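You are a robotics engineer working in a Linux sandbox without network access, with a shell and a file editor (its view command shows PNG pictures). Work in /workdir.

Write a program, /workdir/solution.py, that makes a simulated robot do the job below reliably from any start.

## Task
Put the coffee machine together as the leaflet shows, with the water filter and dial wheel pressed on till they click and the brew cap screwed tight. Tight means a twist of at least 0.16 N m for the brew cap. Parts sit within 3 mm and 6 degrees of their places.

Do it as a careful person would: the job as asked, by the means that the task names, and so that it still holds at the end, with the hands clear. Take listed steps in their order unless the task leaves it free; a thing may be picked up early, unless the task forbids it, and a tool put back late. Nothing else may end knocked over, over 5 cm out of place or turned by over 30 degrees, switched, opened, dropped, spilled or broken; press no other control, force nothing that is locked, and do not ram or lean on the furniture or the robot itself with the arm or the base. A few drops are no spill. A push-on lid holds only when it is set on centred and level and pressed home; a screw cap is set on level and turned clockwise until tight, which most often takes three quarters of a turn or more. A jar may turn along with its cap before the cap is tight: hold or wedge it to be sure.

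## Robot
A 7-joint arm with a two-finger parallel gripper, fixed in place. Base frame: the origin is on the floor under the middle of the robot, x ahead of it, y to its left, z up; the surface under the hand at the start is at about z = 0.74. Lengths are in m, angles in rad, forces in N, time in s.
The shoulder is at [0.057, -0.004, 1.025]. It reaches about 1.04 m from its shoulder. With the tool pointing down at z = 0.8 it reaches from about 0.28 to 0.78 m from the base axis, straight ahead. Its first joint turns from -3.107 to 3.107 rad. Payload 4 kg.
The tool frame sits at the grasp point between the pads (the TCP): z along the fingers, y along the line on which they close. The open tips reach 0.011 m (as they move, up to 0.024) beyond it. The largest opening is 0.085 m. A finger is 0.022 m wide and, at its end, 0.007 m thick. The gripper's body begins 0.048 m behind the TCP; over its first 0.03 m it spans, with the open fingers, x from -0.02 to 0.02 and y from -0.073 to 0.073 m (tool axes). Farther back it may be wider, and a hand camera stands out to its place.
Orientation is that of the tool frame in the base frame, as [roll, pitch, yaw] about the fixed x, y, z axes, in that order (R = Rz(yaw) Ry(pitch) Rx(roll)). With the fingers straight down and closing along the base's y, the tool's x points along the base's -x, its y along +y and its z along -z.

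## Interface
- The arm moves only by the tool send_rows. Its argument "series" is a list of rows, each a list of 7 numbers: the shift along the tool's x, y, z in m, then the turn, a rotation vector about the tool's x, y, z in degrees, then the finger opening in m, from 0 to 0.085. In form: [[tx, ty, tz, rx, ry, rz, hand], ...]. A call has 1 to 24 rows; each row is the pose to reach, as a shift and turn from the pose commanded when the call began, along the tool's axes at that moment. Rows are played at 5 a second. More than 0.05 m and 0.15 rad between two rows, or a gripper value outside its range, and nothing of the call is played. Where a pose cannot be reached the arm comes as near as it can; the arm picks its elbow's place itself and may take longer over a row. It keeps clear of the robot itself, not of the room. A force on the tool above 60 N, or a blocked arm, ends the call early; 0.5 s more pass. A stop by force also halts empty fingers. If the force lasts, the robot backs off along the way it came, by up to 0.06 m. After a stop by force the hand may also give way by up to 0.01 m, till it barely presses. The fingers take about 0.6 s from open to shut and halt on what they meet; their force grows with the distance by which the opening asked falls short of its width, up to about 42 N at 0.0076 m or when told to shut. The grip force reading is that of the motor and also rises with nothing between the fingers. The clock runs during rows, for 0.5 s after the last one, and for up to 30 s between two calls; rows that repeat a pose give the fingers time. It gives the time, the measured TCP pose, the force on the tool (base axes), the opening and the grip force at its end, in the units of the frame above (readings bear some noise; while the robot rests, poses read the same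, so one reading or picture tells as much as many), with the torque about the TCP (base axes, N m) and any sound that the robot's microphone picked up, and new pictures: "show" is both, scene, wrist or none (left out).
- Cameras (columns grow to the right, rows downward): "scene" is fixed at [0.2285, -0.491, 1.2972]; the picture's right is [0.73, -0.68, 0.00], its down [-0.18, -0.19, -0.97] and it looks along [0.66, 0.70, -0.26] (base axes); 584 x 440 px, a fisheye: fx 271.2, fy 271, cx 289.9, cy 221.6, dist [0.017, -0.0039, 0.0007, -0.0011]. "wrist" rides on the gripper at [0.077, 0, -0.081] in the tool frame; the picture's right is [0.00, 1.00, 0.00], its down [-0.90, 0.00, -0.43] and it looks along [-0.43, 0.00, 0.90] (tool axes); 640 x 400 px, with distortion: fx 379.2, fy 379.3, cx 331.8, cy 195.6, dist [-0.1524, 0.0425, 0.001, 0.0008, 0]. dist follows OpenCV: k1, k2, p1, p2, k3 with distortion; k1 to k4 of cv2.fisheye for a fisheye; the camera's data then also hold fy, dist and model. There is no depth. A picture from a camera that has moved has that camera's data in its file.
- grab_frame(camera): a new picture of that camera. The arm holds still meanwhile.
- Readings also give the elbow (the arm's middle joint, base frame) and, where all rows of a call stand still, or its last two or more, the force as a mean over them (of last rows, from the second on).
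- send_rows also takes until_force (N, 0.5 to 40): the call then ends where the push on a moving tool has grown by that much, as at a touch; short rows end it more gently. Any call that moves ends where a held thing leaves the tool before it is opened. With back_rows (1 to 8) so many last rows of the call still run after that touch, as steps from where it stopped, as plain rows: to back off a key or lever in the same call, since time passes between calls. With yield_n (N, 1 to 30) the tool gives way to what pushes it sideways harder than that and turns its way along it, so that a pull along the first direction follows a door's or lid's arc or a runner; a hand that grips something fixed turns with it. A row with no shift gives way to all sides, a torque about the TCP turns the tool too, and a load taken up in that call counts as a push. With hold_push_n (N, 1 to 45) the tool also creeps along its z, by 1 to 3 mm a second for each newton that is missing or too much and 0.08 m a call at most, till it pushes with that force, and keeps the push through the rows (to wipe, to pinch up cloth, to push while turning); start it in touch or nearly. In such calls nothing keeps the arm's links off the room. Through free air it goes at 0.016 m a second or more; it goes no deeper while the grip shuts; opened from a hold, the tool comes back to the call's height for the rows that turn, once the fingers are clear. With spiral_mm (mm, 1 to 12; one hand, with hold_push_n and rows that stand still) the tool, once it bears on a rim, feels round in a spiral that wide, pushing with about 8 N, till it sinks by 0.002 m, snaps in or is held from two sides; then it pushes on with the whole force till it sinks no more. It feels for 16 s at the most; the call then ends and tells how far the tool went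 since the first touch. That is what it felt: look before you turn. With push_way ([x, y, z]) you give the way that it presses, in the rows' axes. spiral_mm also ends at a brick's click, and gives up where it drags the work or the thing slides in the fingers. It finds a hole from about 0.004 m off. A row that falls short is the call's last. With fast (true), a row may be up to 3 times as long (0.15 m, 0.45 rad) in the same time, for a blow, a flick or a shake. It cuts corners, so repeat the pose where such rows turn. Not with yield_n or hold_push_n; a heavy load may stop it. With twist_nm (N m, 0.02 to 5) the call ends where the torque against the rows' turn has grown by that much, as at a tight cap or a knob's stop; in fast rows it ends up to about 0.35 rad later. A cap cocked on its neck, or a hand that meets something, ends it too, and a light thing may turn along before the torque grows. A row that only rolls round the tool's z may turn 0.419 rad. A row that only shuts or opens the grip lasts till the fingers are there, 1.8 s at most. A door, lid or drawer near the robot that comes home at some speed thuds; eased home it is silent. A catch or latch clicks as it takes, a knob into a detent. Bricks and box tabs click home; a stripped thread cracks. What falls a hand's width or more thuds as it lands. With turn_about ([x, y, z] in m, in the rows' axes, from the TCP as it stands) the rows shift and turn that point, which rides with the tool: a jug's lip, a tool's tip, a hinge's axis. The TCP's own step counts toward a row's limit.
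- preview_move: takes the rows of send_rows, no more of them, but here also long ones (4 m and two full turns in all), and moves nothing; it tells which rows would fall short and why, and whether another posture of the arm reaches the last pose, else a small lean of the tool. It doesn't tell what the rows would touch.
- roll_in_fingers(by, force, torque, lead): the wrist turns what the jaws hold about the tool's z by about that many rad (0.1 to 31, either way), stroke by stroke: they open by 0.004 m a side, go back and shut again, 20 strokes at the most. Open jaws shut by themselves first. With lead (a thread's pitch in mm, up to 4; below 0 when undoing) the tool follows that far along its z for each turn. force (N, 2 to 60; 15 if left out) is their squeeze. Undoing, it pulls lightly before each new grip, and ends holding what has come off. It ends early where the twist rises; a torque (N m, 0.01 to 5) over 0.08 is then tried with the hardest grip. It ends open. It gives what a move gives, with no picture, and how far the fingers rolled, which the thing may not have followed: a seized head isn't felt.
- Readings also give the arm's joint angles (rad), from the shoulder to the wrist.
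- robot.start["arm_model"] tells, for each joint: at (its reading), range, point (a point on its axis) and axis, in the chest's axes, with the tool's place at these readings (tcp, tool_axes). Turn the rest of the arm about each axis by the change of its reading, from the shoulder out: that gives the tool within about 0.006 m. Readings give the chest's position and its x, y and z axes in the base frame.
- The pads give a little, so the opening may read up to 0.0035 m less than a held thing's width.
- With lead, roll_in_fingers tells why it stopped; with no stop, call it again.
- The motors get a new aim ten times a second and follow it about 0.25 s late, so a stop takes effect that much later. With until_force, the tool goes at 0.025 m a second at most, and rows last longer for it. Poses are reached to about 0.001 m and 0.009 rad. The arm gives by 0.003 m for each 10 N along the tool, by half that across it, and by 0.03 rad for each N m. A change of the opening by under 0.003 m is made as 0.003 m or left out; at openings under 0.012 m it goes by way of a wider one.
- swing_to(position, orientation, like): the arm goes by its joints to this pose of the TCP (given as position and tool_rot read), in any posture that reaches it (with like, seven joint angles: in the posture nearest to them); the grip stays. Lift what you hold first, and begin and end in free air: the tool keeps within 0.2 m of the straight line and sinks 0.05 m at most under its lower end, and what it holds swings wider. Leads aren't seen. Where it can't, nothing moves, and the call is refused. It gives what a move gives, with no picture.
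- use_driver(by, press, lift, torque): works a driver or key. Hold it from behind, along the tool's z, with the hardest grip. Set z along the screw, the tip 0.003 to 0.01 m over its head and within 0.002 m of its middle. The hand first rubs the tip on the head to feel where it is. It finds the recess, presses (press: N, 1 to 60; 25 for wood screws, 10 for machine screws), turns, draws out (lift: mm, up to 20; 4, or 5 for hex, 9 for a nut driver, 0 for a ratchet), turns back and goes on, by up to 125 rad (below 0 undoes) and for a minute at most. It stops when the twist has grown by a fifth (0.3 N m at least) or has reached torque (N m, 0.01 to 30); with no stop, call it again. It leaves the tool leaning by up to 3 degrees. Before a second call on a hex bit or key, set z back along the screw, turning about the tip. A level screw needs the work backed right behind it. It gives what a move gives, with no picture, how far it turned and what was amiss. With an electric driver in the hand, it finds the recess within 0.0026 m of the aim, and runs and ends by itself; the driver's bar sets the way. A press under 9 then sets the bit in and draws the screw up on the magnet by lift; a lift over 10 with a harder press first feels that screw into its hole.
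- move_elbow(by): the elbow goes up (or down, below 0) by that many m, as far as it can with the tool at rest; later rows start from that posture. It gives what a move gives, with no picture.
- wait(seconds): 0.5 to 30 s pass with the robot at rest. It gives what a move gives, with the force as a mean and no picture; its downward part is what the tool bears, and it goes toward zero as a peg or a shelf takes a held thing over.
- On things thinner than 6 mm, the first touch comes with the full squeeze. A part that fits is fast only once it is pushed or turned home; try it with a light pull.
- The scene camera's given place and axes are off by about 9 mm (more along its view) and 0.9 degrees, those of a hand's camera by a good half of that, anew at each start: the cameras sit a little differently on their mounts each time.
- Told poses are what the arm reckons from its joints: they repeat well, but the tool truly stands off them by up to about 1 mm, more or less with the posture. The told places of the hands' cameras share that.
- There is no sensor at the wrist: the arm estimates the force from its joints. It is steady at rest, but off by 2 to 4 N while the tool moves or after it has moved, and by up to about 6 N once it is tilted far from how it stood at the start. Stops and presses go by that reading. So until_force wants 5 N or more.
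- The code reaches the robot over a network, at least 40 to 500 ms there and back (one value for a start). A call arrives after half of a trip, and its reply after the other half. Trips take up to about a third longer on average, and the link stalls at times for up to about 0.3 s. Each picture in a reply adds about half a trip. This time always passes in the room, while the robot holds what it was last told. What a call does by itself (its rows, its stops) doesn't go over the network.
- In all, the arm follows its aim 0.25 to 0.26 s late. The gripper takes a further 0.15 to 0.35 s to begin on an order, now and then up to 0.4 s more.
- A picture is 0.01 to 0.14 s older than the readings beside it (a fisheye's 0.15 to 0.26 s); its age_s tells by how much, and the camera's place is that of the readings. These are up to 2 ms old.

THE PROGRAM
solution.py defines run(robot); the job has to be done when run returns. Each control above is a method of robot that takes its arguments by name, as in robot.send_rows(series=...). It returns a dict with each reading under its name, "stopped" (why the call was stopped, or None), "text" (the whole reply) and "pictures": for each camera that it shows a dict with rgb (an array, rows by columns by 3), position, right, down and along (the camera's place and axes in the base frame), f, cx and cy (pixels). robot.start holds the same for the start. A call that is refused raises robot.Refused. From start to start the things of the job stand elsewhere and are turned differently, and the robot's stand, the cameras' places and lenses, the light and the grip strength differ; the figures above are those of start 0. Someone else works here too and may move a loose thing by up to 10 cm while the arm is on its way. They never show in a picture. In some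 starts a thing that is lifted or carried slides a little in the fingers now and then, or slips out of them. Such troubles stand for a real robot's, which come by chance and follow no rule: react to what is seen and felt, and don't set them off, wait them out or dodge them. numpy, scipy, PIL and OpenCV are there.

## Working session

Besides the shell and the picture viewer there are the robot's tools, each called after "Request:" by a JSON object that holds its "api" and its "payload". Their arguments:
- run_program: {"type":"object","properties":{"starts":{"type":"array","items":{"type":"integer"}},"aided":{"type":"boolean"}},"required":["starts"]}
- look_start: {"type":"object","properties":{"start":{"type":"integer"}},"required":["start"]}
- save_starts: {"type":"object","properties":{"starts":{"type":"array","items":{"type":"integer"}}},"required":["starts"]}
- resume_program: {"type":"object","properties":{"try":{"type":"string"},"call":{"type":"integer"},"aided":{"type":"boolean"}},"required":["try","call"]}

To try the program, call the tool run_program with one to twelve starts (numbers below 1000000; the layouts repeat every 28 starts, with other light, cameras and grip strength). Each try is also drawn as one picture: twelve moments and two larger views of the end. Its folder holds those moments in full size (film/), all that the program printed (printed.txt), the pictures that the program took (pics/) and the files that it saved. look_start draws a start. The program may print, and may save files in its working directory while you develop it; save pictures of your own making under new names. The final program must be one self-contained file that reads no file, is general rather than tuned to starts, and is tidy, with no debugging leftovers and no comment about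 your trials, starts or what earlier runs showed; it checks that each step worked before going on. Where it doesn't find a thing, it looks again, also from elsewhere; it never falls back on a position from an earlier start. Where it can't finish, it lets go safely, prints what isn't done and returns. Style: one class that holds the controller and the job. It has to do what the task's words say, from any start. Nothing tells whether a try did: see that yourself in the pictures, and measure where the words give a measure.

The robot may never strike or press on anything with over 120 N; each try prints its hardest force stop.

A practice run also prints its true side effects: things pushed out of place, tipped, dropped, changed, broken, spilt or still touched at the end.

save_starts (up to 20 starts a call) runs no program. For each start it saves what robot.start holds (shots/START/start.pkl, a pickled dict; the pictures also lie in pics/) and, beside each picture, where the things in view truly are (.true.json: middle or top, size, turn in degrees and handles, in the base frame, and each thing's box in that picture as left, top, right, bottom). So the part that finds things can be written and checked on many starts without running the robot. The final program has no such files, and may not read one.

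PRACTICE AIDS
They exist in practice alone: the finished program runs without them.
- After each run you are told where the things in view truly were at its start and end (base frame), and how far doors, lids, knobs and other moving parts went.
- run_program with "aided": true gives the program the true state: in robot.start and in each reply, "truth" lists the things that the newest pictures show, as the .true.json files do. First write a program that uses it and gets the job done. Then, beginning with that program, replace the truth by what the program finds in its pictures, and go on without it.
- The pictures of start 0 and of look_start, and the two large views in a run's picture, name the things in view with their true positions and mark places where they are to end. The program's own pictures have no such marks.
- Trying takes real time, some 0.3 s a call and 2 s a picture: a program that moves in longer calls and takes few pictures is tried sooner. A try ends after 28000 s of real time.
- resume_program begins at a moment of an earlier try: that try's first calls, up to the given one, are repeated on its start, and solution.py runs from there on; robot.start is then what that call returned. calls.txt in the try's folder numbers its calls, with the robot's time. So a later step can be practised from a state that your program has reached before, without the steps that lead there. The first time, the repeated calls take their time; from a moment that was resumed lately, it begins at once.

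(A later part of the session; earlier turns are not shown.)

Request:
{"api": "run_program", "payload": {"starts": [19,20,24,25,32,36,39,40], "aided": true}}

```text
start 19: the program ran to its end; ended at 4348 s after 1769 calls; force stops 0; side effects: none; picture: runs/018_start19/film.png
truly, at the start (base frame, m): coffee machine middle [0.416, 0.327, 0.811], turned -38.0 degrees; capsule bin middle [0.236, 0.438, 0.762], turned 1.0 degrees; drip cup middle [0.514, 0.515, 0.756], turned -153.0 degrees; drip grid middle [0.295, 0.68, 0.747], turned 100.0 degrees; water tank middle [0.675, 0.308, 0.797], turned -122.0 degrees; tank lid middle [0.595, 0.172, 0.752], turned 148.0 degrees; brew chamber middle [0.085, 0.513, 0.764], turned 1.0 degrees; coffee capsule middle [0.213, 0.548, 0.755], turned -126.0 degrees; coffee spout middle [0.709, 0.121, 0.756], turned -43.0 degrees; water filter middle [0.505, 0.133, 0.758], turned -39.0 degrees; brew cap middle [0.181, 0.759, 0.766], turned 94.0 degrees; dial wheel middle [0.671, 0.046, 0.749], turned -86.0 degrees
truly, at the end (base frame, m): 
capsule bin: dropped on purpose
capsule bin: it is no longer where it was
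capsule bin: no grasp is free
capsule bin: no grasp is free
capsule bin: no grasp is free
capsule bin: no grasp is free
capsule bin: no grasp is free
capsule bin: no grasp is free
capsule bin: it is no longer where it was
capsule bin: it is no longer where it was
capsule bin: no grasp is free
capsule bin: it is no longer where it was
capsule bin: no grasp is free
capsule bin: no grasp is free
drip cup: dropped on purpose
drip grid: dropped on purpose
dial wheel: dropped on purpose
dial wheel: it would not go in
dial wheel: it slipped out of the fingers
dial wheel: it has slid in the fingers
dial wheel: it would not go in
dial wheel: it would not go in
dial wheel: it slipped out of the fingers
dial wheel: it has slid in the fingers
dial wheel: it slipped out of the fingers
dial wheel: it would not go in
dial wheel: it would not go in
dial wheel: it has slid in the fingers
dial wheel: it would not go in
water tank: dropped on purpose
water tank: it is no longer where it was
water tank: the fingers missed it
water filter: dropped on purpose
tank lid: dropped on purpose
tank lid: it slipped out of the fingers
tank lid: it has slid in the fingers
tank lid: it slipped out of the fingers
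brew chamber: dropped on purpose
coffee capsule: dropped on purpose
coffee capsule: it slipped out of the fingers
brew cap: it slipped out of the fingers
coffee spout: dropped on purpose
coffee spout: the fingers missed it
coffee spout: the fingers missed it
coffee spout: it is no longer where it was
coffee spout: the fingers missed it
coffee spout: no grasp is free
coffee spout: the fingers missed it
coffee spout: it is no longer where it was
coffee spout: the fingers missed it
coffee spout: it is no longer where it was
coffee spout: it is no longer where it was
coffee spout: it is no longer where it was
coffee spout: no grasp is free
coffee spout: no grasp is free
The coffee machine is put together.

start 20: the program ran to its end; ended at 2833 s after 1137 calls; force stops 0; side effects: coffee spout is still touched; picture: runs/018_start20/film.png
truly, at the start (base frame, m): coffee machine middle [0.481, 0.05, 0.811], turned -98.0 degrees; capsule bin middle [0.358, 0.433, 0.762], turned 166.0 degrees; drip cup middle [0.619, 0.239, 0.756], turned -105.0 degrees; drip grid middle [0.407, 0.275, 0.747], turned -138.0 degrees; water tank middle [0.614, -0.366, 0.797], turned -154.0 degrees; tank lid middle [0.513, -0.175, 0.752], turned 46.0 degrees; brew chamber middle [0.488, 0.372, 0.764], turned -62.0 degrees; coffee capsule middle [0.61, 0.358, 0.755], turned 88.0 degrees; coffee spout middle [0.413, -0.368, 0.756], turned -179.0 degrees; water filter middle [0.383, -0.244, 0.758], turned -50.0 degrees; brew cap middle [0.71, 0.008, 0.766], turned 131.0 degrees; dial wheel middle [0.309, 0.05, 0.749], turned 18.0 degrees
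truly, at the end (base frame, m): coffee machine middle [0.481, 0.05, 0.811], turned -98.0 degrees; capsule bin middle [0.497, 0.101, 0.79], turned -98.0 degrees; drip cup middle [0.421, 0.11, 0.763], turned 83.0 degrees; drip grid middle [0.421, 0.109, 0.78], turned -97.0 degrees; water tank middle [0.545, -0.017, 0.804], turned -98.0 degrees; tank lid middle [0.545, -0.017, 0.868], turned -98.0 degrees; coffee spout middle [0.079, 0.107, 0.756], turned -83.0 degrees; water filter middle [0.545, -0.017, 0.801], turned 176.0 degrees; brew cap middle [0.557, 0.093, 0.901], turned -133.0 degrees; dial wheel middle [0.417, -0.005, 0.78], turned -45.0 degrees
capsule bin: dropped on purpose
drip cup: dropped on purpose
drip grid: dropped on purpose
dial wheel: dropped on purpose
water tank: dropped on purpose
water filter: dropped on purpose
tank lid: dropped on purpose
brew chamber: dropped on purpose
coffee capsule: dropped on purpose
brew cap: dropped on purpose
brew cap: it is no longer where it was
brew cap: it is no longer where it was
brew cap: it is caught on something
coffee spout: dropped on purpose
coffee spout: the fingers missed it
coffee spout: it is no longer where it was
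coffee spout: it is no longer where it was
coffee spout: the fingers missed it
coffee spout: it is no longer where it was
coffee spout: the fingers missed it
coffee spout: the fingers missed it
coffee spout: it is no longer where it was
coffee spout: no grasp is free
coffee spout: the fingers missed it
coffee spout: the fingers missed it
coffee spout: it is no longer where it was
coffee spout: the fingers missed it
The coffee machine is put together.

start 24: the program ran to its end; ended at 6311 s after 2508 calls; force stops 10, the hardest at 86 N; side effects: none; picture: runs/018_start24/film.png
truly, at the start (base frame, m): coffee machine middle [0.507, -0.044, 0.811], turned 1.0 degrees; capsule bin middle [0.486, 0.169, 0.762], turned -70.0 degrees; drip cup middle [0.614, 0.192, 0.756], turned 78.0 degrees; drip grid middle [0.557, 0.401, 0.747], turned 139.0 degrees; water tank middle [0.378, -0.235, 0.797], turned 39.0 degrees; tank lid middle [0.578, -0.262, 0.752], turned 157.0 degrees; brew chamber middle [0.405, 0.395, 0.764], turned 8.0 degrees; coffee capsule middle [0.348, 0.286, 0.755], turned 3.0 degrees; coffee spout middle [0.384, -0.388, 0.756], turned -112.0 degrees; water filter middle [0.598, -0.412, 0.758], turned 89.0 degrees; brew cap middle [0.683, -0.023, 0.766], turned -3.0 degrees; dial wheel middle [0.339, 0.007, 0.749], turned 107.0 degrees
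truly, at the end (base frame, m): coffee machine middle [0.516, 0.0, 0.811], turned 22.0 degrees; capsule bin middle [0.465, -0.013, 0.79], turned 21.0 degrees; drip cup middle [0.492, -0.083, 0.763], turned -158.0 degrees; drip grid middle [0.492, -0.082, 0.78], turned -158.0 degrees; water tank middle [0.613, -0.15, 0.769], turned 104.0 degrees; tank lid middle [0.602, -0.078, 0.768], turned -166.0 degrees; brew chamber middle [0.524, 0.089, 0.775], turned 16.0 degrees; coffee capsule middle [0.44, 0.215, 0.755], turned 141.0 degrees; coffee spout middle [0.412, -0.086, 0.762], turned -158.0 degrees; water filter middle [0.58, 0.035, 0.775], turned 20.0 degrees; brew cap middle [0.441, 0.045, 0.907], turned -163.0 degrees; dial wheel middle [0.595, -0.029, 0.78], turned -97.0 degrees
home
tank lid: the hand met something
tank lid: dropped on purpose
tank lid: no grasp is free
tank lid: no grasp is free
tank lid: no grasp is free
tank lid: no grasp is free
tank lid: no grasp is free
tank lid: no grasp is free
tank lid: no grasp is free
tank lid: no grasp is free
tank lid: no grasp is free
tank lid: no grasp is free
tank lid: no grasp is free
tank lid: no grasp is free
brew chamber: dropped on purpose
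brew chamber: it is no longer where it was
brew chamber: the hand met something
brew chamber: it is no longer where it was
brew chamber: it is no longer where it was
brew chamber: it is no longer where it was
brew chamber: the hand met something
brew chamber: it is no longer where it was
brew chamber: the hand met something
brew chamber: it is no longer where it was
brew chamber: the hand met something
brew chamber: the hand met something
brew chamber: it is no longer where it was
brew chamber: the hand met something
coffee capsule: dropped on purpose
coffee capsule: the hand met something
coffee capsule: the hand met something
coffee capsule: the hand met something
coffee capsule: the hand met something
coffee capsule: the hand met something
coffee capsule: the hand met something
coffee capsule: the hand met something
coffee capsule: the hand met something
coffee capsule: the hand met something
coffee capsule: the hand met something
coffee capsule: the machine is not where it was
brew cap: dropped on purpose
brew cap: it is caught on something
brew cap: it is no longer where it was
brew cap: it is no longer where it was
brew cap: it is no longer where it was
brew cap: it is no longer where it was
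brew cap: it is no longer where it was
brew cap: it is no longer where it was
brew cap: it is no longer where it was
brew cap: it is no longer where it was
brew cap: it is no longer where it was
brew cap: it is no longer where it was
brew cap: no grasp is free
brew cap: no grasp is free
coffee spout: dropped on purpose
coffee spout: the fingers missed it
coffee spout: it is no longer where it was
coffee spout: it is no longer where it was
coffee spout: it is no longer where it was
coffee spout: no grasp is free
coffee spout: it is no longer where it was
coffee spout: it is no longer where it was
coffee spout: it is no longer where it was
coffee spout: it is no longer where it was
coffee spout: the fingers missed it
coffee spout: the fingers missed it
coffee spout: no grasp is free
coffee spout: no grasp is free
The coffee machine is put together.

start 25: the program ran to its end; ended at 5670 s after 2328 calls; force stops 0; side effects: none; picture: runs/018_start25/film.png
truly, at the start (base frame, m): coffee machine middle [0.53, 0.423, 0.811], turned -123.0 degrees; capsule bin middle [0.293, 0.378, 0.762], turned 130.0 degrees; drip cup middle [0.402, 0.266, 0.756], turned -110.0 degrees; drip grid middle [0.271, 0.593, 0.747], turned 122.0 degrees; water tank middle [0.779, 0.306, 0.797], turned -75.0 degrees; tank lid middle [0.817, 0.185, 0.752], turned 61.0 degrees; brew chamber middle [0.243, 0.698, 0.764], turned 175.0 degrees; coffee capsule middle [0.12, 0.533, 0.755], turned -146.0 degrees; coffee spout middle [0.651, 0.206, 0.756], turned -116.0 degrees; water filter middle [0.721, 0.107, 0.758], turned 168.0 degrees; brew cap middle [0.212, 0.471, 0.766], turned 137.0 degrees; dial wheel middle [0.476, 0.203, 0.749], turned -83.0 degrees
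truly, at the end (base frame, m): coffee machine middle [0.53, 0.424, 0.811], turned -123.0 degrees; capsule bin middle [0.566, 0.463, 0.79], turned -123.0 degrees; drip cup middle [0.502, 0.503, 0.763], turned -123.0 degrees; drip grid middle [0.502, 0.503, 0.78], turned -123.0 degrees; water tank middle [0.82, 0.334, 0.769], turned -144.0 degrees; tank lid middle [0.638, 0.328, 0.753], turned 174.0 degrees; coffee spout middle [0.531, 0.486, 0.874], turned -123.0 degrees; water filter middle [0.557, 0.332, 0.796], turned 156.0 degrees; brew cap middle [0.617, 0.43, 0.901], turned 82.0 degrees; dial wheel middle [0.449, 0.401, 0.78], turned -111.0 degrees; leaflet middle [0.529, 0.793, 0.873], turned -41.0 degrees
capsule bin: dropped on purpose
drip cup: dropped on purpose
drip grid: dropped on purpose
dial wheel: dropped on purpose
water tank: dropped on purpose
water tank: no grasp is free
water tank: no grasp is free
water tank: no grasp is free
water tank: the fingers missed it
water tank: no grasp is free
water tank: no grasp is free
water tank: no grasp is free
water tank: the fingers missed it
water tank: the fingers missed it
water tank: no grasp is free
water tank: it is no longer where it was
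water tank: no grasp is free
water tank: no grasp is free
water filter: dropped on purpose
water filter: it is not home
water filter: it is not home
water filter: it is not home
water filter: it is not home
water filter: it is not home
water filter: it is not home
water filter: it is not home
water filter: it is not home
water filter: it is not home
water filter: it is not home
water filter: it is not home
water filter: it is not home
tank lid: dropped on purpose
tank lid: it is not home
tank lid: the fingers missed it
tank lid: no grasp is free
tank lid: no grasp is free
tank lid: no grasp is free
tank lid: no grasp is free
tank lid: no grasp is free
tank lid: no grasp is free
tank lid: the fingers missed it
tank lid: no grasp is free
tank lid: no grasp is free
tank lid: no grasp is free
tank lid: no grasp is free
brew chamber: dropped on purpose
brew chamber: no grasp is free
coffee capsule: dropped on purpose
brew cap: dropped on purpose
coffee spout: dropped on purpose
The coffee machine is put together.

start 32: the program ran to its end; ended at 3575 s after 1458 calls; force stops 0; side effects: none; picture: runs/018_start32/film.png
truly, at the start (base frame, m): coffee machine middle [0.428, 0.417, 0.811], turned 45.0 degrees; capsule bin middle [0.139, 0.412, 0.762], turned -84.0 degrees; drip cup middle [0.289, 0.658, 0.756], turned -170.0 degrees; drip grid middle [0.096, 0.758, 0.747], turned 78.0 degrees; water tank middle [0.725, 0.426, 0.797], turned 109.0 degrees; tank lid middle [0.454, 0.187, 0.752], turned -39.0 degrees; brew chamber middle [0.192, 0.537, 0.764], turned 135.0 degrees; coffee capsule middle [0.047, 0.647, 0.755], turned 72.0 degrees; coffee spout middle [0.555, 0.278, 0.756], turned 179.0 degrees; water filter middle [0.626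, 0.224, 0.758], turned 171.0 degrees; brew cap middle [0.041, 0.508, 0.766], turned -162.0 degrees; dial wheel middle [0.673, 0.119, 0.749], turned 0.0 degrees
truly, at the end (base frame, m): coffee machine middle [0.428, 0.417, 0.811], turned 45.0 degrees; drip cup middle [0.44, 0.332, 0.763], turned -134.0 degrees; drip grid middle [0.441, 0.332, 0.78], turned -134.0 degrees; water tank middle [0.419, 0.51, 0.804], turned 46.0 degrees; tank lid middle [0.538, 0.499, 0.763], turned 10.0 degrees; coffee spout middle [0.416, 0.357, 0.874], turned 45.0 degrees; water filter middle [0.419, 0.51, 0.801], turned -70.0 degrees; brew cap middle [0.342, 0.429, 0.901], turned -31.0 degrees; dial wheel middle [0.512, 0.423, 0.78], turned 164.0 degrees
capsule bin: dropped on purpose
drip cup: dropped on purpose
drip cup: it slipped out of the fingers
drip cup: it has slid in the fingers
drip cup: it has slid in the fingers
drip cup: it has slid in the fingers
drip grid: dropped on purpose
water tank: dropped on purpose
water tank: it is no longer where it was
water tank: it is no longer where it was
water tank: it is no longer where it was
water tank: the fingers missed it
water tank: no grasp is free
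water tank: no grasp is free
water tank: no grasp is free
water filter: dropped on purpose
tank lid: dropped on purpose
tank lid: no grasp is free
tank lid: no grasp is free
tank lid: no grasp is free
tank lid: no grasp is free
tank lid: no grasp is free
tank lid: no grasp is free
tank lid: no grasp is free
tank lid: no grasp is free
tank lid: no grasp is free
tank lid: no grasp is free
tank lid: the hand met something
tank lid: no grasp is free
tank lid: no grasp is free
brew chamber: dropped on purpose
coffee capsule: dropped on purpose
brew cap: dropped on purpose
coffee spout: it slipped out of the fingers
coffee spout: dropped on purpose
The coffee machine is put together.

start 36: the program ran to its end; ended at 5562 s after 2346 calls; force stops 0; side effects: coffee tank is still touched; picture: runs/018_start36/film.png
truly, at the start (base frame, m): coffee machine middle [0.535, 0.138, 0.811], turned 10.0 degrees; capsule bin middle [0.316, 0.38, 0.762], turned -151.0 degrees; drip cup middle [0.339, 0.19, 0.756], turned -42.0 degrees; drip grid middle [0.416, 0.38, 0.747], turned -170.0 degrees; water tank middle [0.296, -0.02, 0.797], turned 18.0 degrees; tank lid middle [0.534, -0.071, 0.752], turned 27.0 degrees; brew chamber middle [0.605, 0.491, 0.764], turned 77.0 degrees; coffee capsule middle [0.358, 0.47, 0.755], turned -54.0 degrees; coffee spout middle [0.654, -0.049, 0.756], turned -127.0 degrees; water filter middle [0.527, -0.199, 0.758], turned -120.0 degrees; brew cap middle [0.555, 0.348, 0.766], turned -132.0 degrees; dial wheel middle [0.368, -0.136, 0.749], turned 11.0 degrees; leaflet middle [0.796, 0.29, 0.873], turned -87.0 degrees
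truly, at the end (base frame, m): coffee machine middle [0.535, 0.139, 0.811], turned 10.0 degrees; drip grid middle [0.495, 0.065, 0.78], turned -170.0 degrees; water tank middle [0.181, 0.043, 0.769], turned 71.0 degrees; tank lid middle [0.567, 0.289, 0.76], turned -170.0 degrees; coffee spout middle [0.49, 0.098, 0.874], turned 10.0 degrees; water filter middle [0.59, 0.222, 0.796], turned -34.0 degrees; brew cap middle [0.472, 0.2, 0.901], turned 52.0 degrees; dial wheel middle [0.508, -0.031, 0.756], turned 36.0 degrees; leaflet middle [0.854, 0.292, 0.873], turned -90.0 degrees
capsule bin: dropped on purpose
capsule bin: it is not home
capsule bin: it is no longer where it was
capsule bin: no grasp is free
capsule bin: it is no longer where it was
capsule bin: it is no longer where it was
capsule bin: no grasp is free
capsule bin: no grasp is free
capsule bin: no grasp is free
capsule bin: it is no longer where it was
capsule bin: no grasp is free
capsule bin: it is no longer where it was
capsule bin: it is no longer where it was
drip cup: dropped on purpose
drip grid: dropped on purpose
dial wheel: it slipped out of the fingers
dial wheel: no grasp is free
dial wheel: it is no longer where it was
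dial wheel: it is no longer where it was
dial wheel: it is no longer where it was
dial wheel: it is no longer where it was
dial wheel: no grasp is free
dial wheel: it is no longer where it was
dial wheel: no grasp is free
dial wheel: no grasp is free
dial wheel: no grasp is free
dial wheel: no grasp is free
dial wheel: no grasp is free
dial wheel: no grasp is free
water tank: dropped on purpose
water tank: no grasp is free
water tank: no grasp is free
water tank: no grasp is free
water tank: no grasp is free
water tank: no grasp is free
water tank: the fingers missed it
water tank: the fingers missed it
water tank: the fingers missed it
water tank: the fingers missed it
water tank: the hand met something
water tank: the fingers missed it
water tank: the fingers missed it
water tank: the fingers missed it
water filter: it slipped out of the fingers
water filter: dropped on purpose
water filter: it has slid in the fingers
water filter: it is not home
water filter: it is not home
water filter: it is not home
water filter: it is not home
water filter: it is not home
water filter: it is not home
water filter: it slipped out of the fingers
water filter: it slipped out of the fingers
water filter: it slipped out of the fingers
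water filter: it is not home
tank lid: dropped on purpose
tank lid: it is not home
tank lid: it is not home
tank lid: no grasp is free
tank lid: no grasp is free
tank lid: no grasp is free
tank lid: no grasp is free
tank lid: no grasp is free
tank lid: no grasp is free
tank lid: no grasp is free
tank lid: no grasp is free
tank lid: no grasp is free
tank lid: no grasp is free
tank lid: no grasp is free
brew chamber: dropped on purpose
coffee capsule: dropped on purpose
brew cap: dropped on purpose
coffee spout: dropped on purpose
coffee spout: it slipped out of the fingers
The coffee machine is put together.

start 39: the program ran to its end; ended at 2624 s after 1137 calls; force stops 0; side effects: none; picture: runs/018_start39/film.png
truly, at the start (base frame, m): coffee machine middle [0.422, -0.006, 0.811], turned -94.0 degrees; capsule bin middle [0.633, 0.151, 0.762], turned -5.0 degrees; drip cup middle [0.295, 0.16, 0.756], turned -97.0 degrees; drip grid middle [0.343, 0.256, 0.747], turned 16.0 degrees; water tank middle [0.571, -0.392, 0.797], turned 148.0 degrees; tank lid middle [0.381, -0.429, 0.752], turned 127.0 degrees; brew chamber middle [0.625, 0.428, 0.764], turned -22.0 degrees; coffee capsule middle [0.26, 0.033, 0.755], turned -136.0 degrees; coffee spout middle [0.621, -0.108, 0.756], turned 145.0 degrees; water filter middle [0.683, -0.206, 0.758], turned -25.0 degrees; brew cap middle [0.512, 0.165, 0.766], turned -105.0 degrees; dial wheel middle [0.342, -0.278, 0.749], turned 60.0 degrees; leaflet middle [0.814, 0.18, 0.873], turned -89.0 degrees
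truly, at the end (base frame, m): coffee machine middle [0.422, -0.007, 0.811], turned -94.0 degrees; drip cup middle [0.358, 0.049, 0.763], turned -94.0 degrees; drip grid middle [0.358, 0.05, 0.78], turned -94.0 degrees; water tank middle [0.49, -0.071, 0.804], turned -94.0 degrees; tank lid middle [0.49, -0.07, 0.868], turned -94.0 degrees; coffee spout middle [0.392, 0.047, 0.874], turned -94.0 degrees; water filter middle [0.49, -0.071, 0.801], turned 157.0 degrees; brew cap middle [0.495, 0.041, 0.901], turned 143.0 degrees; dial wheel middle [0.362, -0.066, 0.78], turned -126.0 degrees
capsule bin: dropped on purpose
capsule bin: the hand met something
drip cup: dropped on purpose
drip grid: dropped on purpose
dial wheel: dropped on purpose
dial wheel: it is not home
water tank: dropped on purpose
water tank: the fingers missed it
water filter: dropped on purpose
tank lid: dropped on purpose
coffee capsule: dropped on purpose
brew cap: dropped on purpose
brew cap: it has slid in the fingers
coffee spout: dropped on purpose
The coffee machine is put together.

start 40: the program ran to its end; ended at 2482 s after 1045 calls; force stops 0; side effects: none; picture: runs/018_start40/film.png
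truly, at the start (base frame, m): coffee machine middle [0.479, 0.367, 0.811], turned -145.0 degrees; capsule bin middle [0.004, 0.613, 0.762], turned -114.0 degrees; drip cup middle [0.41, 0.622, 0.756], turned 150.0 degrees; drip grid middle [0.112, 0.67, 0.747], turned -100.0 degrees; water tank middle [0.634, 0.116, 0.797], turned -168.0 degrees; tank lid middle [0.739, 0.368, 0.752], turned 122.0 degrees; brew chamber middle [0.248, 0.737, 0.764], turned 36.0 degrees; coffee capsule middle [0.235, 0.433, 0.755], turned -178.0 degrees; coffee spout middle [0.29, 0.262, 0.756], turned -13.0 degrees; water filter middle [0.661, 0.233, 0.758], turned 138.0 degrees; brew cap middle [0.248, 0.618, 0.766], turned -69.0 degrees; dial wheel middle [0.482, 0.108, 0.749], turned -61.0 degrees
truly, at the end (base frame, m): coffee machine middle [0.479, 0.366, 0.811], turned -145.0 degrees; capsule bin middle [0.525, 0.39, 0.79], turned -145.0 degrees; drip cup middle [0.483, 0.452, 0.763], turned 35.0 degrees; drip grid middle [0.483, 0.452, 0.78], turned 35.0 degrees; water tank middle [0.472, 0.274, 0.804], turned -145.0 degrees; tank lid middle [0.472, 0.274, 0.868], turned 35.0 degrees; coffee spout middle [0.502, 0.424, 0.874], turned -145.0 degrees; water filter middle [0.472, 0.274, 0.801], turned -91.0 degrees; brew cap middle [0.562, 0.339, 0.901], turned 74.0 degrees; dial wheel middle [0.395, 0.376, 0.78], turned 45.0 degrees
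capsule bin: dropped on purpose
drip cup: dropped on purpose
drip grid: dropped on purpose
dial wheel: dropped on purpose
water tank: dropped on purpose
water filter: dropped on purpose
tank lid: dropped on purpose
brew chamber: dropped on purpose
coffee capsule: dropped on purpose
brew cap: dropped on purpose
brew cap: it has slid in the fingers
coffee spout: dropped on purpose
coffee spout: the fingers missed it
The coffee machine is put together.
```

```bash
cd /workdir; ls; wc -l src/*.py; ls runs | tail -30
```

```text
P.pkl
P2.pkl
__pycache__
a.png
ab.py
b.png
br.py
build.py
c.png
cal.pkl
cams.pkl
ck.py
core.py
dev.py
e1.py
e2.py
e3.py
e4.py
e5.py
ed.py
ep.py
fp.py
fq.py
fs.pkl
fs.py
fs2.py
gm.py
h1.py
hd.py
hn.py
lay.py
lay0.png
lay1.png
m1.py
m2.py
m3.py
m4.py
m5.py
m_scene0.png
m_scene1.png
m_wrist0.png
m_wrist1.png
meas.py
mem.py
mm.py
mont.py
mp.py
o0.txt
o1.txt
off.py
pics
reach.py
recal.py
rect.py
rp.py
runs
scn.py
shots
sm.py
sm.sh
sol.py
solution.py
sp.py
sp2.py
sp3.py
sp4.py
src
src_v1
src_v2
start0
t1.py
t2.py
t3.py
t4.py
t5.py
t6.py
t7.py
t8.py
tab.py
view.py
vw.py
wrap.py
   92 src/00_head.py
  117 src/10_models.py
   84 src/20_parts.py
  275 src/30_vision.py
   75 src/40_arm.py
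  559 src/50_job.py
  250 src/60_handle.py
 1452 total
015_start1
015_start10
015_start5
015_start9
016_start1
016_start18
016_start21
016_start26
016_start5
016_start9
017_start14
017_start19
017_start20
017_start22
017_start23
017_start24
017_start25
017_start27
017_start30
017_start31
017_start32
017_start35
018_start19
018_start20
018_start24
018_start25
018_start32
018_start36
018_start39
018_start40
```

```bash
cd /workdir; cat src/00_head.py src/10_models.py src/20_parts.py
```

```text
"""Puts the coffee machine together in the order of its leaflet.

Every thing has a small solid model. The wrist camera finds the things by fitting the models'
edges to its pictures, and its own mount is calibrated on the machine. A planner picks grasps
that the arm can reach both where a part lies and at its seat, with a regrasp on the table if
need be. Each part is measured in the hand, seated under a force guard and then checked.

Model sizes are in millimetres, all else is in metres and radians. A pose is a 4 x 4 matrix.
"""
from collections import Counter
from functools import cache, lru_cache
from itertools import product
from types import SimpleNamespace as Bag

import cv2
import numpy as np
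from scipy.spatial.transform import Rotation

MM = 1e-3
DEG = np.pi / 180
TABLE = 0.74
OPEN = 0.085
UP = np.array([0.0, 0.0, 1.0])
OPPONENTS = np.float32([[1 / 3, 1, 0.5], [1 / 3, -1, 0.5], [1 / 3, 0, -1]])  # brightness, red - green, yellow - blue
inverse = np.linalg.inv
norm = np.linalg.norm


# ---------------------------------------------------------------- poses

def frame(position=(0, 0, 0), rotation=(0, 0, 0)):
    """A pose from a position and a rotation vector or matrix."""
    rotation = np.asarray(rotation, float)
    pose = np.eye(4)
    pose[:3, :3] = cv2.Rodrigues(rotation)[0] if rotation.ndim == 1 else rotation
    pose[:3, 3] = position
    return pose


def spin(angle):
    return frame(rotation=UP * angle)


def shifted(pose, by):
    moved = pose.copy()
    moved[..., :3, 3] += by
    return moved


def nudged(pose, by, pivot):
    """The pose shifted by the first three numbers and turned about the pivot by the last three."""
    return frame(pivot + by[:3], by[3:6]) @ shifted(pose, -pivot)


def apply(pose, points):
    return points @ pose[:3, :3].T + pose[:3, 3]


def unit(vectors):
    return vectors / (norm(vectors, axis=-1, keepdims=True) + 1e-12)


def wrapped(angles):
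    return (angles + np.pi) % (2 * np.pi) - np.pi


def rotation_of(pose):
    return Rotation.from_matrix(pose[:3, :3]).as_rotvec()


def between(start, end, share):
    step = inverse(start) @ end
    return start @ frame(step[:3, 3] * share, rotation_of(step) * share)


def line(start, end, step=0.02):
    """Poses along the straight way from start (left out) to end."""
    way = inverse(start) @ end
    count = int(max(norm(way[:3, 3]) / step, norm(rotation_of(way)) / min(7 * step, 0.14))) + 1
    return [between(start, end, (k + 1) / count) for k in range(count)]


def flips_of(pose):
    """Quarter turns between upright and this pose."""
    return round(np.arccos(np.clip(pose[2, 2], -1, 1)) / (np.pi / 2))


def pointing_down(heading, lean=0.0):
    """Fingers down and the camera's side toward the heading; the wrist leans to that side."""
    return spin(heading) @ frame(rotation=(np.pi, 0, 0)) @ frame(rotation=(0, -lean, 0))


# ---------------------------------------------------------------- models

def outline(z, half_x, half_y=None, radius=0.0):
    """The corners of a level rounded rectangle, or of a circle if there is no half_y."""
    if half_y is None:
        angles = np.arange(32) * np.pi / 16
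        return np.column_stack([half_x * np.cos(angles), half_x * np.sin(angles), np.full(32, z)])
    arc = np.linspace(0, np.pi / 2, 5) if radius else np.array([np.pi / 4])
    return np.array([(sx * (half_x - radius) + radius * np.cos(a), sy * (half_y - radius) + radius * np.sin(a), z)
                     for k, (sx, sy) in enumerate(((1, 1), (-1, 1), (-1, -1), (1, -1))) for a in arc + k * np.pi / 2])


def loft(colour, rings, at=(0, 0, 0), turn=(0, 0, 0), ends=(True, True), wall=0):
    """A skin over outlines, up the outside of a body and down its inside. No colour: only a mark."""
    place = frame(np.array(at) * MM, turn)
    local = np.array([outline(*ring) for ring in rings]) * MM
    v = apply(place, local)
    w = np.roll(v, -1, 1)
    side = unit(np.cross(w[1:] - v[:-1], v[1:] - w[:-1]))
    axis = np.broadcast_to(place[:3, 2], v[:1].shape)
    bands = np.concatenate([axis if rings[-1][0] < rings[0][0] else -axis, side, axis])
    edges = [np.stack([v, w, bands[:-1], bands[1:]], -2), np.stack([v[:-1], v[1:], side, np.roll(side, 1, 1)], -2)]
    faces = [np.stack([v[:-1], w[:-1], w[1:]], -2), np.stack([v[:-1], w[1:], v[1:]], -2)]
    for closed, a, b in zip(ends, (w[0], v[-1]), (v[0], w[-1])):
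        if closed:
            faces.append(np.stack([a, b, np.broadcast_to(a.mean(0), a.shape)], -2))
    low, high = local.min((0, 1)), local.max((0, 1))
    radius = high[0] if len(rings[0]) == 2 else sum(rings[0][3:]) * MM
    solid = Bag(pose=place @ frame((low + high) / 2), half=(high - low) / 2, radius=radius, wall=wall * MM)
    return Bag(colour=colour, solid=solid, edges=np.concatenate([e.reshape(-1, 4, 3) for e in edges]),
               faces=np.concatenate([f.reshape(-1, 3, 3) for f in faces]))


def model(lofts, spacing=2.0):
    """Points on the edges (with the normals on both sides), faces, coloured spots and solids."""
    edges = np.concatenate([piece.edges for piece in lofts])
    counts = np.diff(np.round(np.cumsum(norm(edges[:, 1] - edges[:, 0], axis=1)) / (spacing * MM)), prepend=0)
    share = np.concatenate([(np.arange(n) + 0.5) / n for n in counts if n])[:, None]
    a, b, left, right = np.repeat(edges, counts.astype(int), 0).transpose(1, 0, 2)
    dice = np.random.default_rng(0)
    spots = []
    for piece in lofts:
        if piece.colour:
            area = norm(np.cross(piece.faces[:, 1] - piece.faces[:, 0], piece.faces[:, 2] - piece.faces[:, 0]), axis=1)
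            chosen = piece.faces[dice.choice(len(area), int(area.sum() / (5 * spacing * MM) ** 2) + 25, p=area / area.sum())]
            spots.append((piece.colour, (chosen * dice.dirichlet((1, 1, 1), len(chosen))[..., None]).sum(1)))
    points = a + share * (b - a)
    return Bag(points=points, along=unit(b - a), left=left, right=right, crease=(left * right).sum(1) < 0.85,
               faces=np.concatenate([piece.faces[:0 if piece.colour in (None, "clear") else None] for piece in lofts]), spots=spots,
               solids=[piece.solid for piece in lofts if piece.colour],
               skin=np.concatenate([points[::6]] + [s[::2] for _, s in spots]))


def distance(solid, pose, points):
    """How far the points lie outside a solid of a thing at this pose."""
    p = np.abs(apply(inverse(pose @ solid.pose), points))
    x, y = p[:, 0] - solid.half[0] + solid.radius, p[:, 1] - solid.half[1] + solid.radius
    across = np.hypot(np.maximum(x, 0), np.maximum(y, 0)) + np.minimum(np.maximum(x, y), 0) - solid.radius
    if solid.wall:
        across = np.maximum(across, -across - solid.wall)
    upright = p[:, 2] - solid.half[2]
    return np.hypot(np.maximum(across, 0), np.maximum(upright, 0)) + np.minimum(np.maximum(across, upright), 0)


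def fingertip(opening):
    """How far the tips reach beyond the TCP: the fingers swing on 57 mm links."""
    return 0.057 * np.sqrt(1 - (opening / 0.114 - 0.094) ** 2) - 0.0321


def finger_profile(opening):
    """Sections of a finger from its tip backward: z, half width, inner y and outer y."""
    tip, gap = fingertip(opening) / MM, opening / MM / 2
    return [(tip, 11, gap, gap + 7), (tip - 22, 11, gap, gap + 13), (tip - 36, 11, gap, gap + 23),
            (tip - 39, 19, gap + 2, gap + 26), (-48, 20, 0, max(gap + 31, 58)), (-78, 20, 0, 70)]


def finger_faces(opening):
    """A cover for what the fingers hide in a picture, in tool axes."""
    tip, gap = fingertip(opening) / MM, opening / MM / 2
    pieces = [loft("black", [(tip - 39, 11.2, 3.8), (tip - 3.8, 11.2, 3.8)], at=(0, gap + 3.6, 0)),
              loft("black", [(tip - 39, 8, 7.5), (tip - 10, 8, 6)], at=(0, gap + 8.5, 0)),
              loft("black", [(-60, 22, 22), (tip - 37, 19, 10)], at=(0, gap + 15, 0))]
    faces = np.concatenate([piece.faces for piece in pieces])
    return np.concatenate([faces, faces * (1, -1, 1)])


@cache
def hand_points(opening):
    """Points on the fingers, the gripper's body, what is mounted on it and the wrist, in tool axes."""
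    sections = np.array(finger_profile(opening))
    points = [(x, side * y, z) for a, b, gap in zip(sections, sections[1:], (4, 4, 4, 9, 12))
              for z, half, inner, outer in np.linspace(a, b, int((a[0] - b[0]) / gap) + 2)[:-1]
              for x, y, side in product(np.linspace(-half, half, int(2 * half / gap) + 2), (inner, (inner + outer) / 2, outer), (-1, 1))]
    for box in (((-58, -38), (-22, 0, 22), (-118, -97, -76)), ((58, 76, 95), (-22, 0, 22), (-112, -92, -72)),
                ((52, 72), (-46, -15, 15, 46), (-165, -130))):
        points += product(*box)
    points += [(r * np.cos(a), r * np.sin(a), z) for a in np.arange(10) * np.pi / 5
               for z, r in zip(range(-85, -370, -28), np.linspace(38, 50, 11))]
    return np.array(points) * MM


PADS = model([loft(None, [(0.05, 17.15, 2.6), (0, 17.15, 2.6)], at=(11, side * 46.9, -10.3), turn=(0, np.pi / 2, 0), ends=(False, False))
              for side in (-1, 1)], 1.5)  # the light sides of the open fingertips
MACHINE_BODY = [loft("black", [(3.1, 110, 116), (16, 110, 116)], ends=(False, False)),
                loft("red", [(16, 54.8, 69), (135, 54.8, 69)], at=(-52.3, 44.9, 0), ends=(False, True))]
MACHINE_HULL = model(MACHINE_BODY, 5)
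MACHINE = model(MACHINE_BODY + [
    loft("black", [(16, 21), (30, 21)], at=(62.9, -56.3, 0), ends=(False, True)),
    loft("steel", [(30, 4), (41, 4), (42, 3)], at=(62.9, -56.3, 0), ends=(False, True)),
    loft("steel", [(135, 26), (142.6, 26), (142.6, 22.6), (135.2, 22.6)], at=(-52.4, 70.1, 0), ends=(False, False)),
    loft(None, [(135.2, 7.3, 7.3), (135.1, 7.3, 7.3)], at=(-52.3, -5.9, 0), ends=(False, False)),
    loft(None, [(14.6, 29.7, 40.8), (8, 29.7, 40.8)], at=(-52.4, -67.4, 0), ends=(False, False)),
    loft(None, [(14.6, 43.2, 29.7), (8, 43.2, 29.7)], at=(59, 72, 0), ends=(False, False)),
    loft(None, [(0.2, 29.8, 24.6), (0.1, 29.8, 24.6)], at=(-52.4, -24.1, 51.1), turn=(np.pi / 2, 0, 0), ends=(False, False)),
], 3.5)


def part(name, lofts, seat, way, turns, grips, finish=None):
    """A loose part, upright on its own origin.

    seat: its place in the machine's axes. way: offsets from there, from where it is measured in the hand,
    by the mouth of the seat, to where it is let go. turns: in how many headings it fits (0: in any).
    grips: a point that the tips must reach, the axis along which they close, the width and a cost.
    """
    shape = model(lofts)
    rests = []
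    for flips, turn in ((0, (0, 0, 0)), (1, (0, 90, 0)), (1, (90, 0, 0)), (1, (0, -90, 0)), (1, (-90, 0, 0)), (2, (180, 0, 0))):
        pose = frame(rotation=np.array(turn) * DEG)
        points = apply(pose, shape.points)
        size = np.ptp(points, axis=0)
        if not flips or size[2] < 2.1 * size[:2].min() and (flips == 2 or len(rests) <= (1, 4, 2)[turns] and (turns or not turn[0])):
            middle = points.min(0) + size / 2 * (1, 1, 0)
            usual = not flips or shape.points[:, 2].max() > 2 * size[2]
            steady = flips == 1 or np.ptp(points[points[:, 2] < middle[2] + 0.1 * MM, 0]) > size[0] / 2
            rests.append(Bag(pose=shifted(pose, -middle), flips=flips, prior=1 if usual else 0.92 if steady else 0.82))
    grasps = []
    for (middle, axis, width, cost), side, lean, depth in product(grips, (0, np.pi), LEANS, (12, 8, 4, 0)):
        pose = frame(np.array(middle) * MM) @ pointing_down(side + (np.pi / 2 if axis == "x" else 0), lean)
        pose = pose @ frame(UP * (depth * MM - fingertip(width * MM)))
        wide = min(OPEN, (width + 20) * MM)
        if not (side and turns != 1) and min(distance(solid, np.eye(4), apply(pose, hand_points(wide))).min() for solid in shape.solids) > MM:
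            grasps.append(Bag(pose=pose, width=width * MM, wide=wide, cost=cost + 0.004 * (12 - depth) ** 2))
    return Bag(name=name, shape=shape, seat=frame(np.array(seat) * MM), way=np.array(way) * MM, turns=turns, finish=finish,
               middle=(shape.points.min(0) + shape.points.max(0)) / 2, rests=rests, grasps=grasps,
               twins=np.array([spin(2 * np.pi * k / (turns or 24)) for k in range(turns or 24)]))


def down(*heights):
    return [(0, 0, height) for height in heights]


LEANS = np.array([0, 180, *(sign * lean for lean in (5, 10, 20, 30, 45, 60, 90, 120, 135, 150) for sign in (1, -1))]) * DEG
PARTS = [
    part("capsule bin",
         [loft("grey", [(0, 28.1, 37.9, 5), (44.4, 28.1, 37.9, 5), (44.4, 25.2, 35, 1), (3, 25.2, 35, 1)], at=(0, 5.6, 0), wall=3),
          loft("steel", [(32, 11.8, 5.7, 1.5), (41.6, 11.8, 5.7, 1.5)], at=(0, -37.9, 0))],
         seat=(-52.4, 9.3, 28), way=[(0, -98, 0.8), (0, -81, 0.8), (0, -34, 0.8)], turns=1, finish="push",
         grips=[((0, -25, 30), "x", 56.2, 0), ((0, 5, 26), "x", 56.2, 0.3), ((0, 42, 36), "y", 3, 1.5), ((0, -30.8, 41), "y", 3, 3)]),
    part("drip cup",
         [loft("black", [(0, 29.1, 40.1, 4), (31.4, 29.1, 40.1, 4), (31.4, 26.2, 37.2, 1), (3, 26.2, 37.2, 1)], wall=3)],
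         seat=(-52.4, -67.4, 7.2), way=[(0, -22, 28), (0, -22, 12), (0, 0, 11), (0, 0, 0)], turns=2,
         grips=[((0, y, 22), "x", 58.2, abs(y) / 50) for y in (-26, -13, 0, 13, 26)]
         + [((0, 0, 20), "y", 80.2, 1.5), ((0, 38.6, 24), "y", 3, 1.5)]),
    part("drip grid",
         [loft("steel", [(6, 28.8, 39.8, 4), (14.2, 28.8, 39.8, 4)]), loft("black", [(0, 25, 36, 1), (6, 25, 36, 1)])]
         + [loft(None, [(14.9, 19, 1.4), (14.8, 19, 1.4)], at=(0, 8 * k - 28, 0), ends=(False, False)) for k in range(8)],
         seat=(-52.4, -67.4, 33), way=[(0, -22, 26), (0, -22, 9), (0, 0, 9), (0, 0, 1.5)], turns=2,
         grips=[((0, y, 6.5), "x", 57.8, abs(y) / 25) for y in (-24, -16, -8, 0, 8, 16, 24)] + [((0, 0, 6.5), "y", 79.8, 1.5)]),
    part("dial wheel",
         [loft("steel", [(0, 16.1), (16.8, 16.1), (19, 14.1)])],
         seat=(62.9, -56.3, 30), way=down(30, 15, 0), turns=0, finish="click", grips=[((0, 0, 8), "x", 32.2, 0)]),
    part("water tank",
         [loft("clear", [(0, 42.6, 29, 3.6), (114.8, 42.6, 29, 3.6), (114.8, 40, 26.4, 1), (114, 40, 26.4, 1)], ends=(False, False), wall=3)],
         seat=(59, 72, 7.2), way=down(28, 11, 0), turns=2,
         grips=[((x, 0, 94), "y", 58, abs(x) / 40) for x in (-15, 0, 15)] + [((41.3, 0, 106), "x", 2.6, 1.5)]),
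    part("water filter",
         [loft("white", [(0, 17.5), (0.5, 18), (50, 18), (54, 15)]), loft("blue", [(54, 6.9), (98.6, 6.9)])],
         seat=(59, 72, 11), way=down(127, 14, 0), turns=0, finish="click", grips=[((0, 0, 90), "x", 13.8, 0), ((0, 0, 36), "x", 36, 0)]),
    part("tank lid",
         [loft("black", [(6.3, 42.6, 29.1, 4.3), (10, 42.6, 29.1, 4.3)]), loft("black", [(0, 39.6, 26.1, 1), (6.3, 39.6, 26.1, 1)]),
          loft("black", [(10, 20.1, 7.1, 4.5), (23.1, 20.1, 7.1, 4.5), (25.2, 18, 5, 2.4)])],
         seat=(59, 72, 116), way=down(24, 9, 0), turns=2,
         grips=[((0, 0, 16), "y", 14.2, 0), ((0, 0, 16), "x", 40.2, 0.7), ((0, 0, 6.5), "y", 58.2, 2)]),
    part("brew chamber",
         [loft("gold", [(0, 21.1), (0.9, 22), (48, 22), (48, 18.2), (46.5, 16.6), (30, 16.6)])],
         seat=(-52.4, 70.1, 110.5), way=down(50, 35, 0), turns=0, grips=[((0, 0, 38), "x", 44, 0), ((0, 0, 26), "x", 44, 0)]),
    part("coffee capsule",
         [loft("purple", [(0, 15.1), (0.9, 16), (21.2, 16), (27.1, 13.6), (30, 6)])],
         seat=(-52.4, 70.1, 145), way=down(32, 17, 2.5), turns=0, grips=[((0, 0, 14), "x", 32, 0)]),
    part("brew cap",
         [loft("black", [(0, 29), (44, 29)]), loft("steel", [(44, 30.1), (45, 30.1), (50.2, 26), (52, 10)])],
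         seat=(-52.4, 70.1, 135), way=down(45, 11, 0), turns=0, finish="screw", grips=[((0, 0, 30), "x", 59, 0)]),
    part("coffee spout",
         [loft("steel", [(17, 12.1, 39.2, 6.4), (31, 12.1, 39.2, 6.4), (32, 11.1, 38.2, 5.4)]),
          loft("steel", [(0, 6, 6), (0.7, 6.7, 6.7), (17, 6.7, 6.7)], at=(0, 27.1, 0)),
          loft("black", [(0, 7.4), (8, 8.8), (17, 8.8)], at=(0, -27.2, 0))],
         seat=(-52.3, -33, 118), way=down(35, 20, 0), turns=1,
         grips=[((0, y, 23), "x", 24.2, abs(y - 24) / 30) for y in (-12, 0, 12, 24)] + [((0, 0, 23), "y", 78.4, 1.5)]),
]
```

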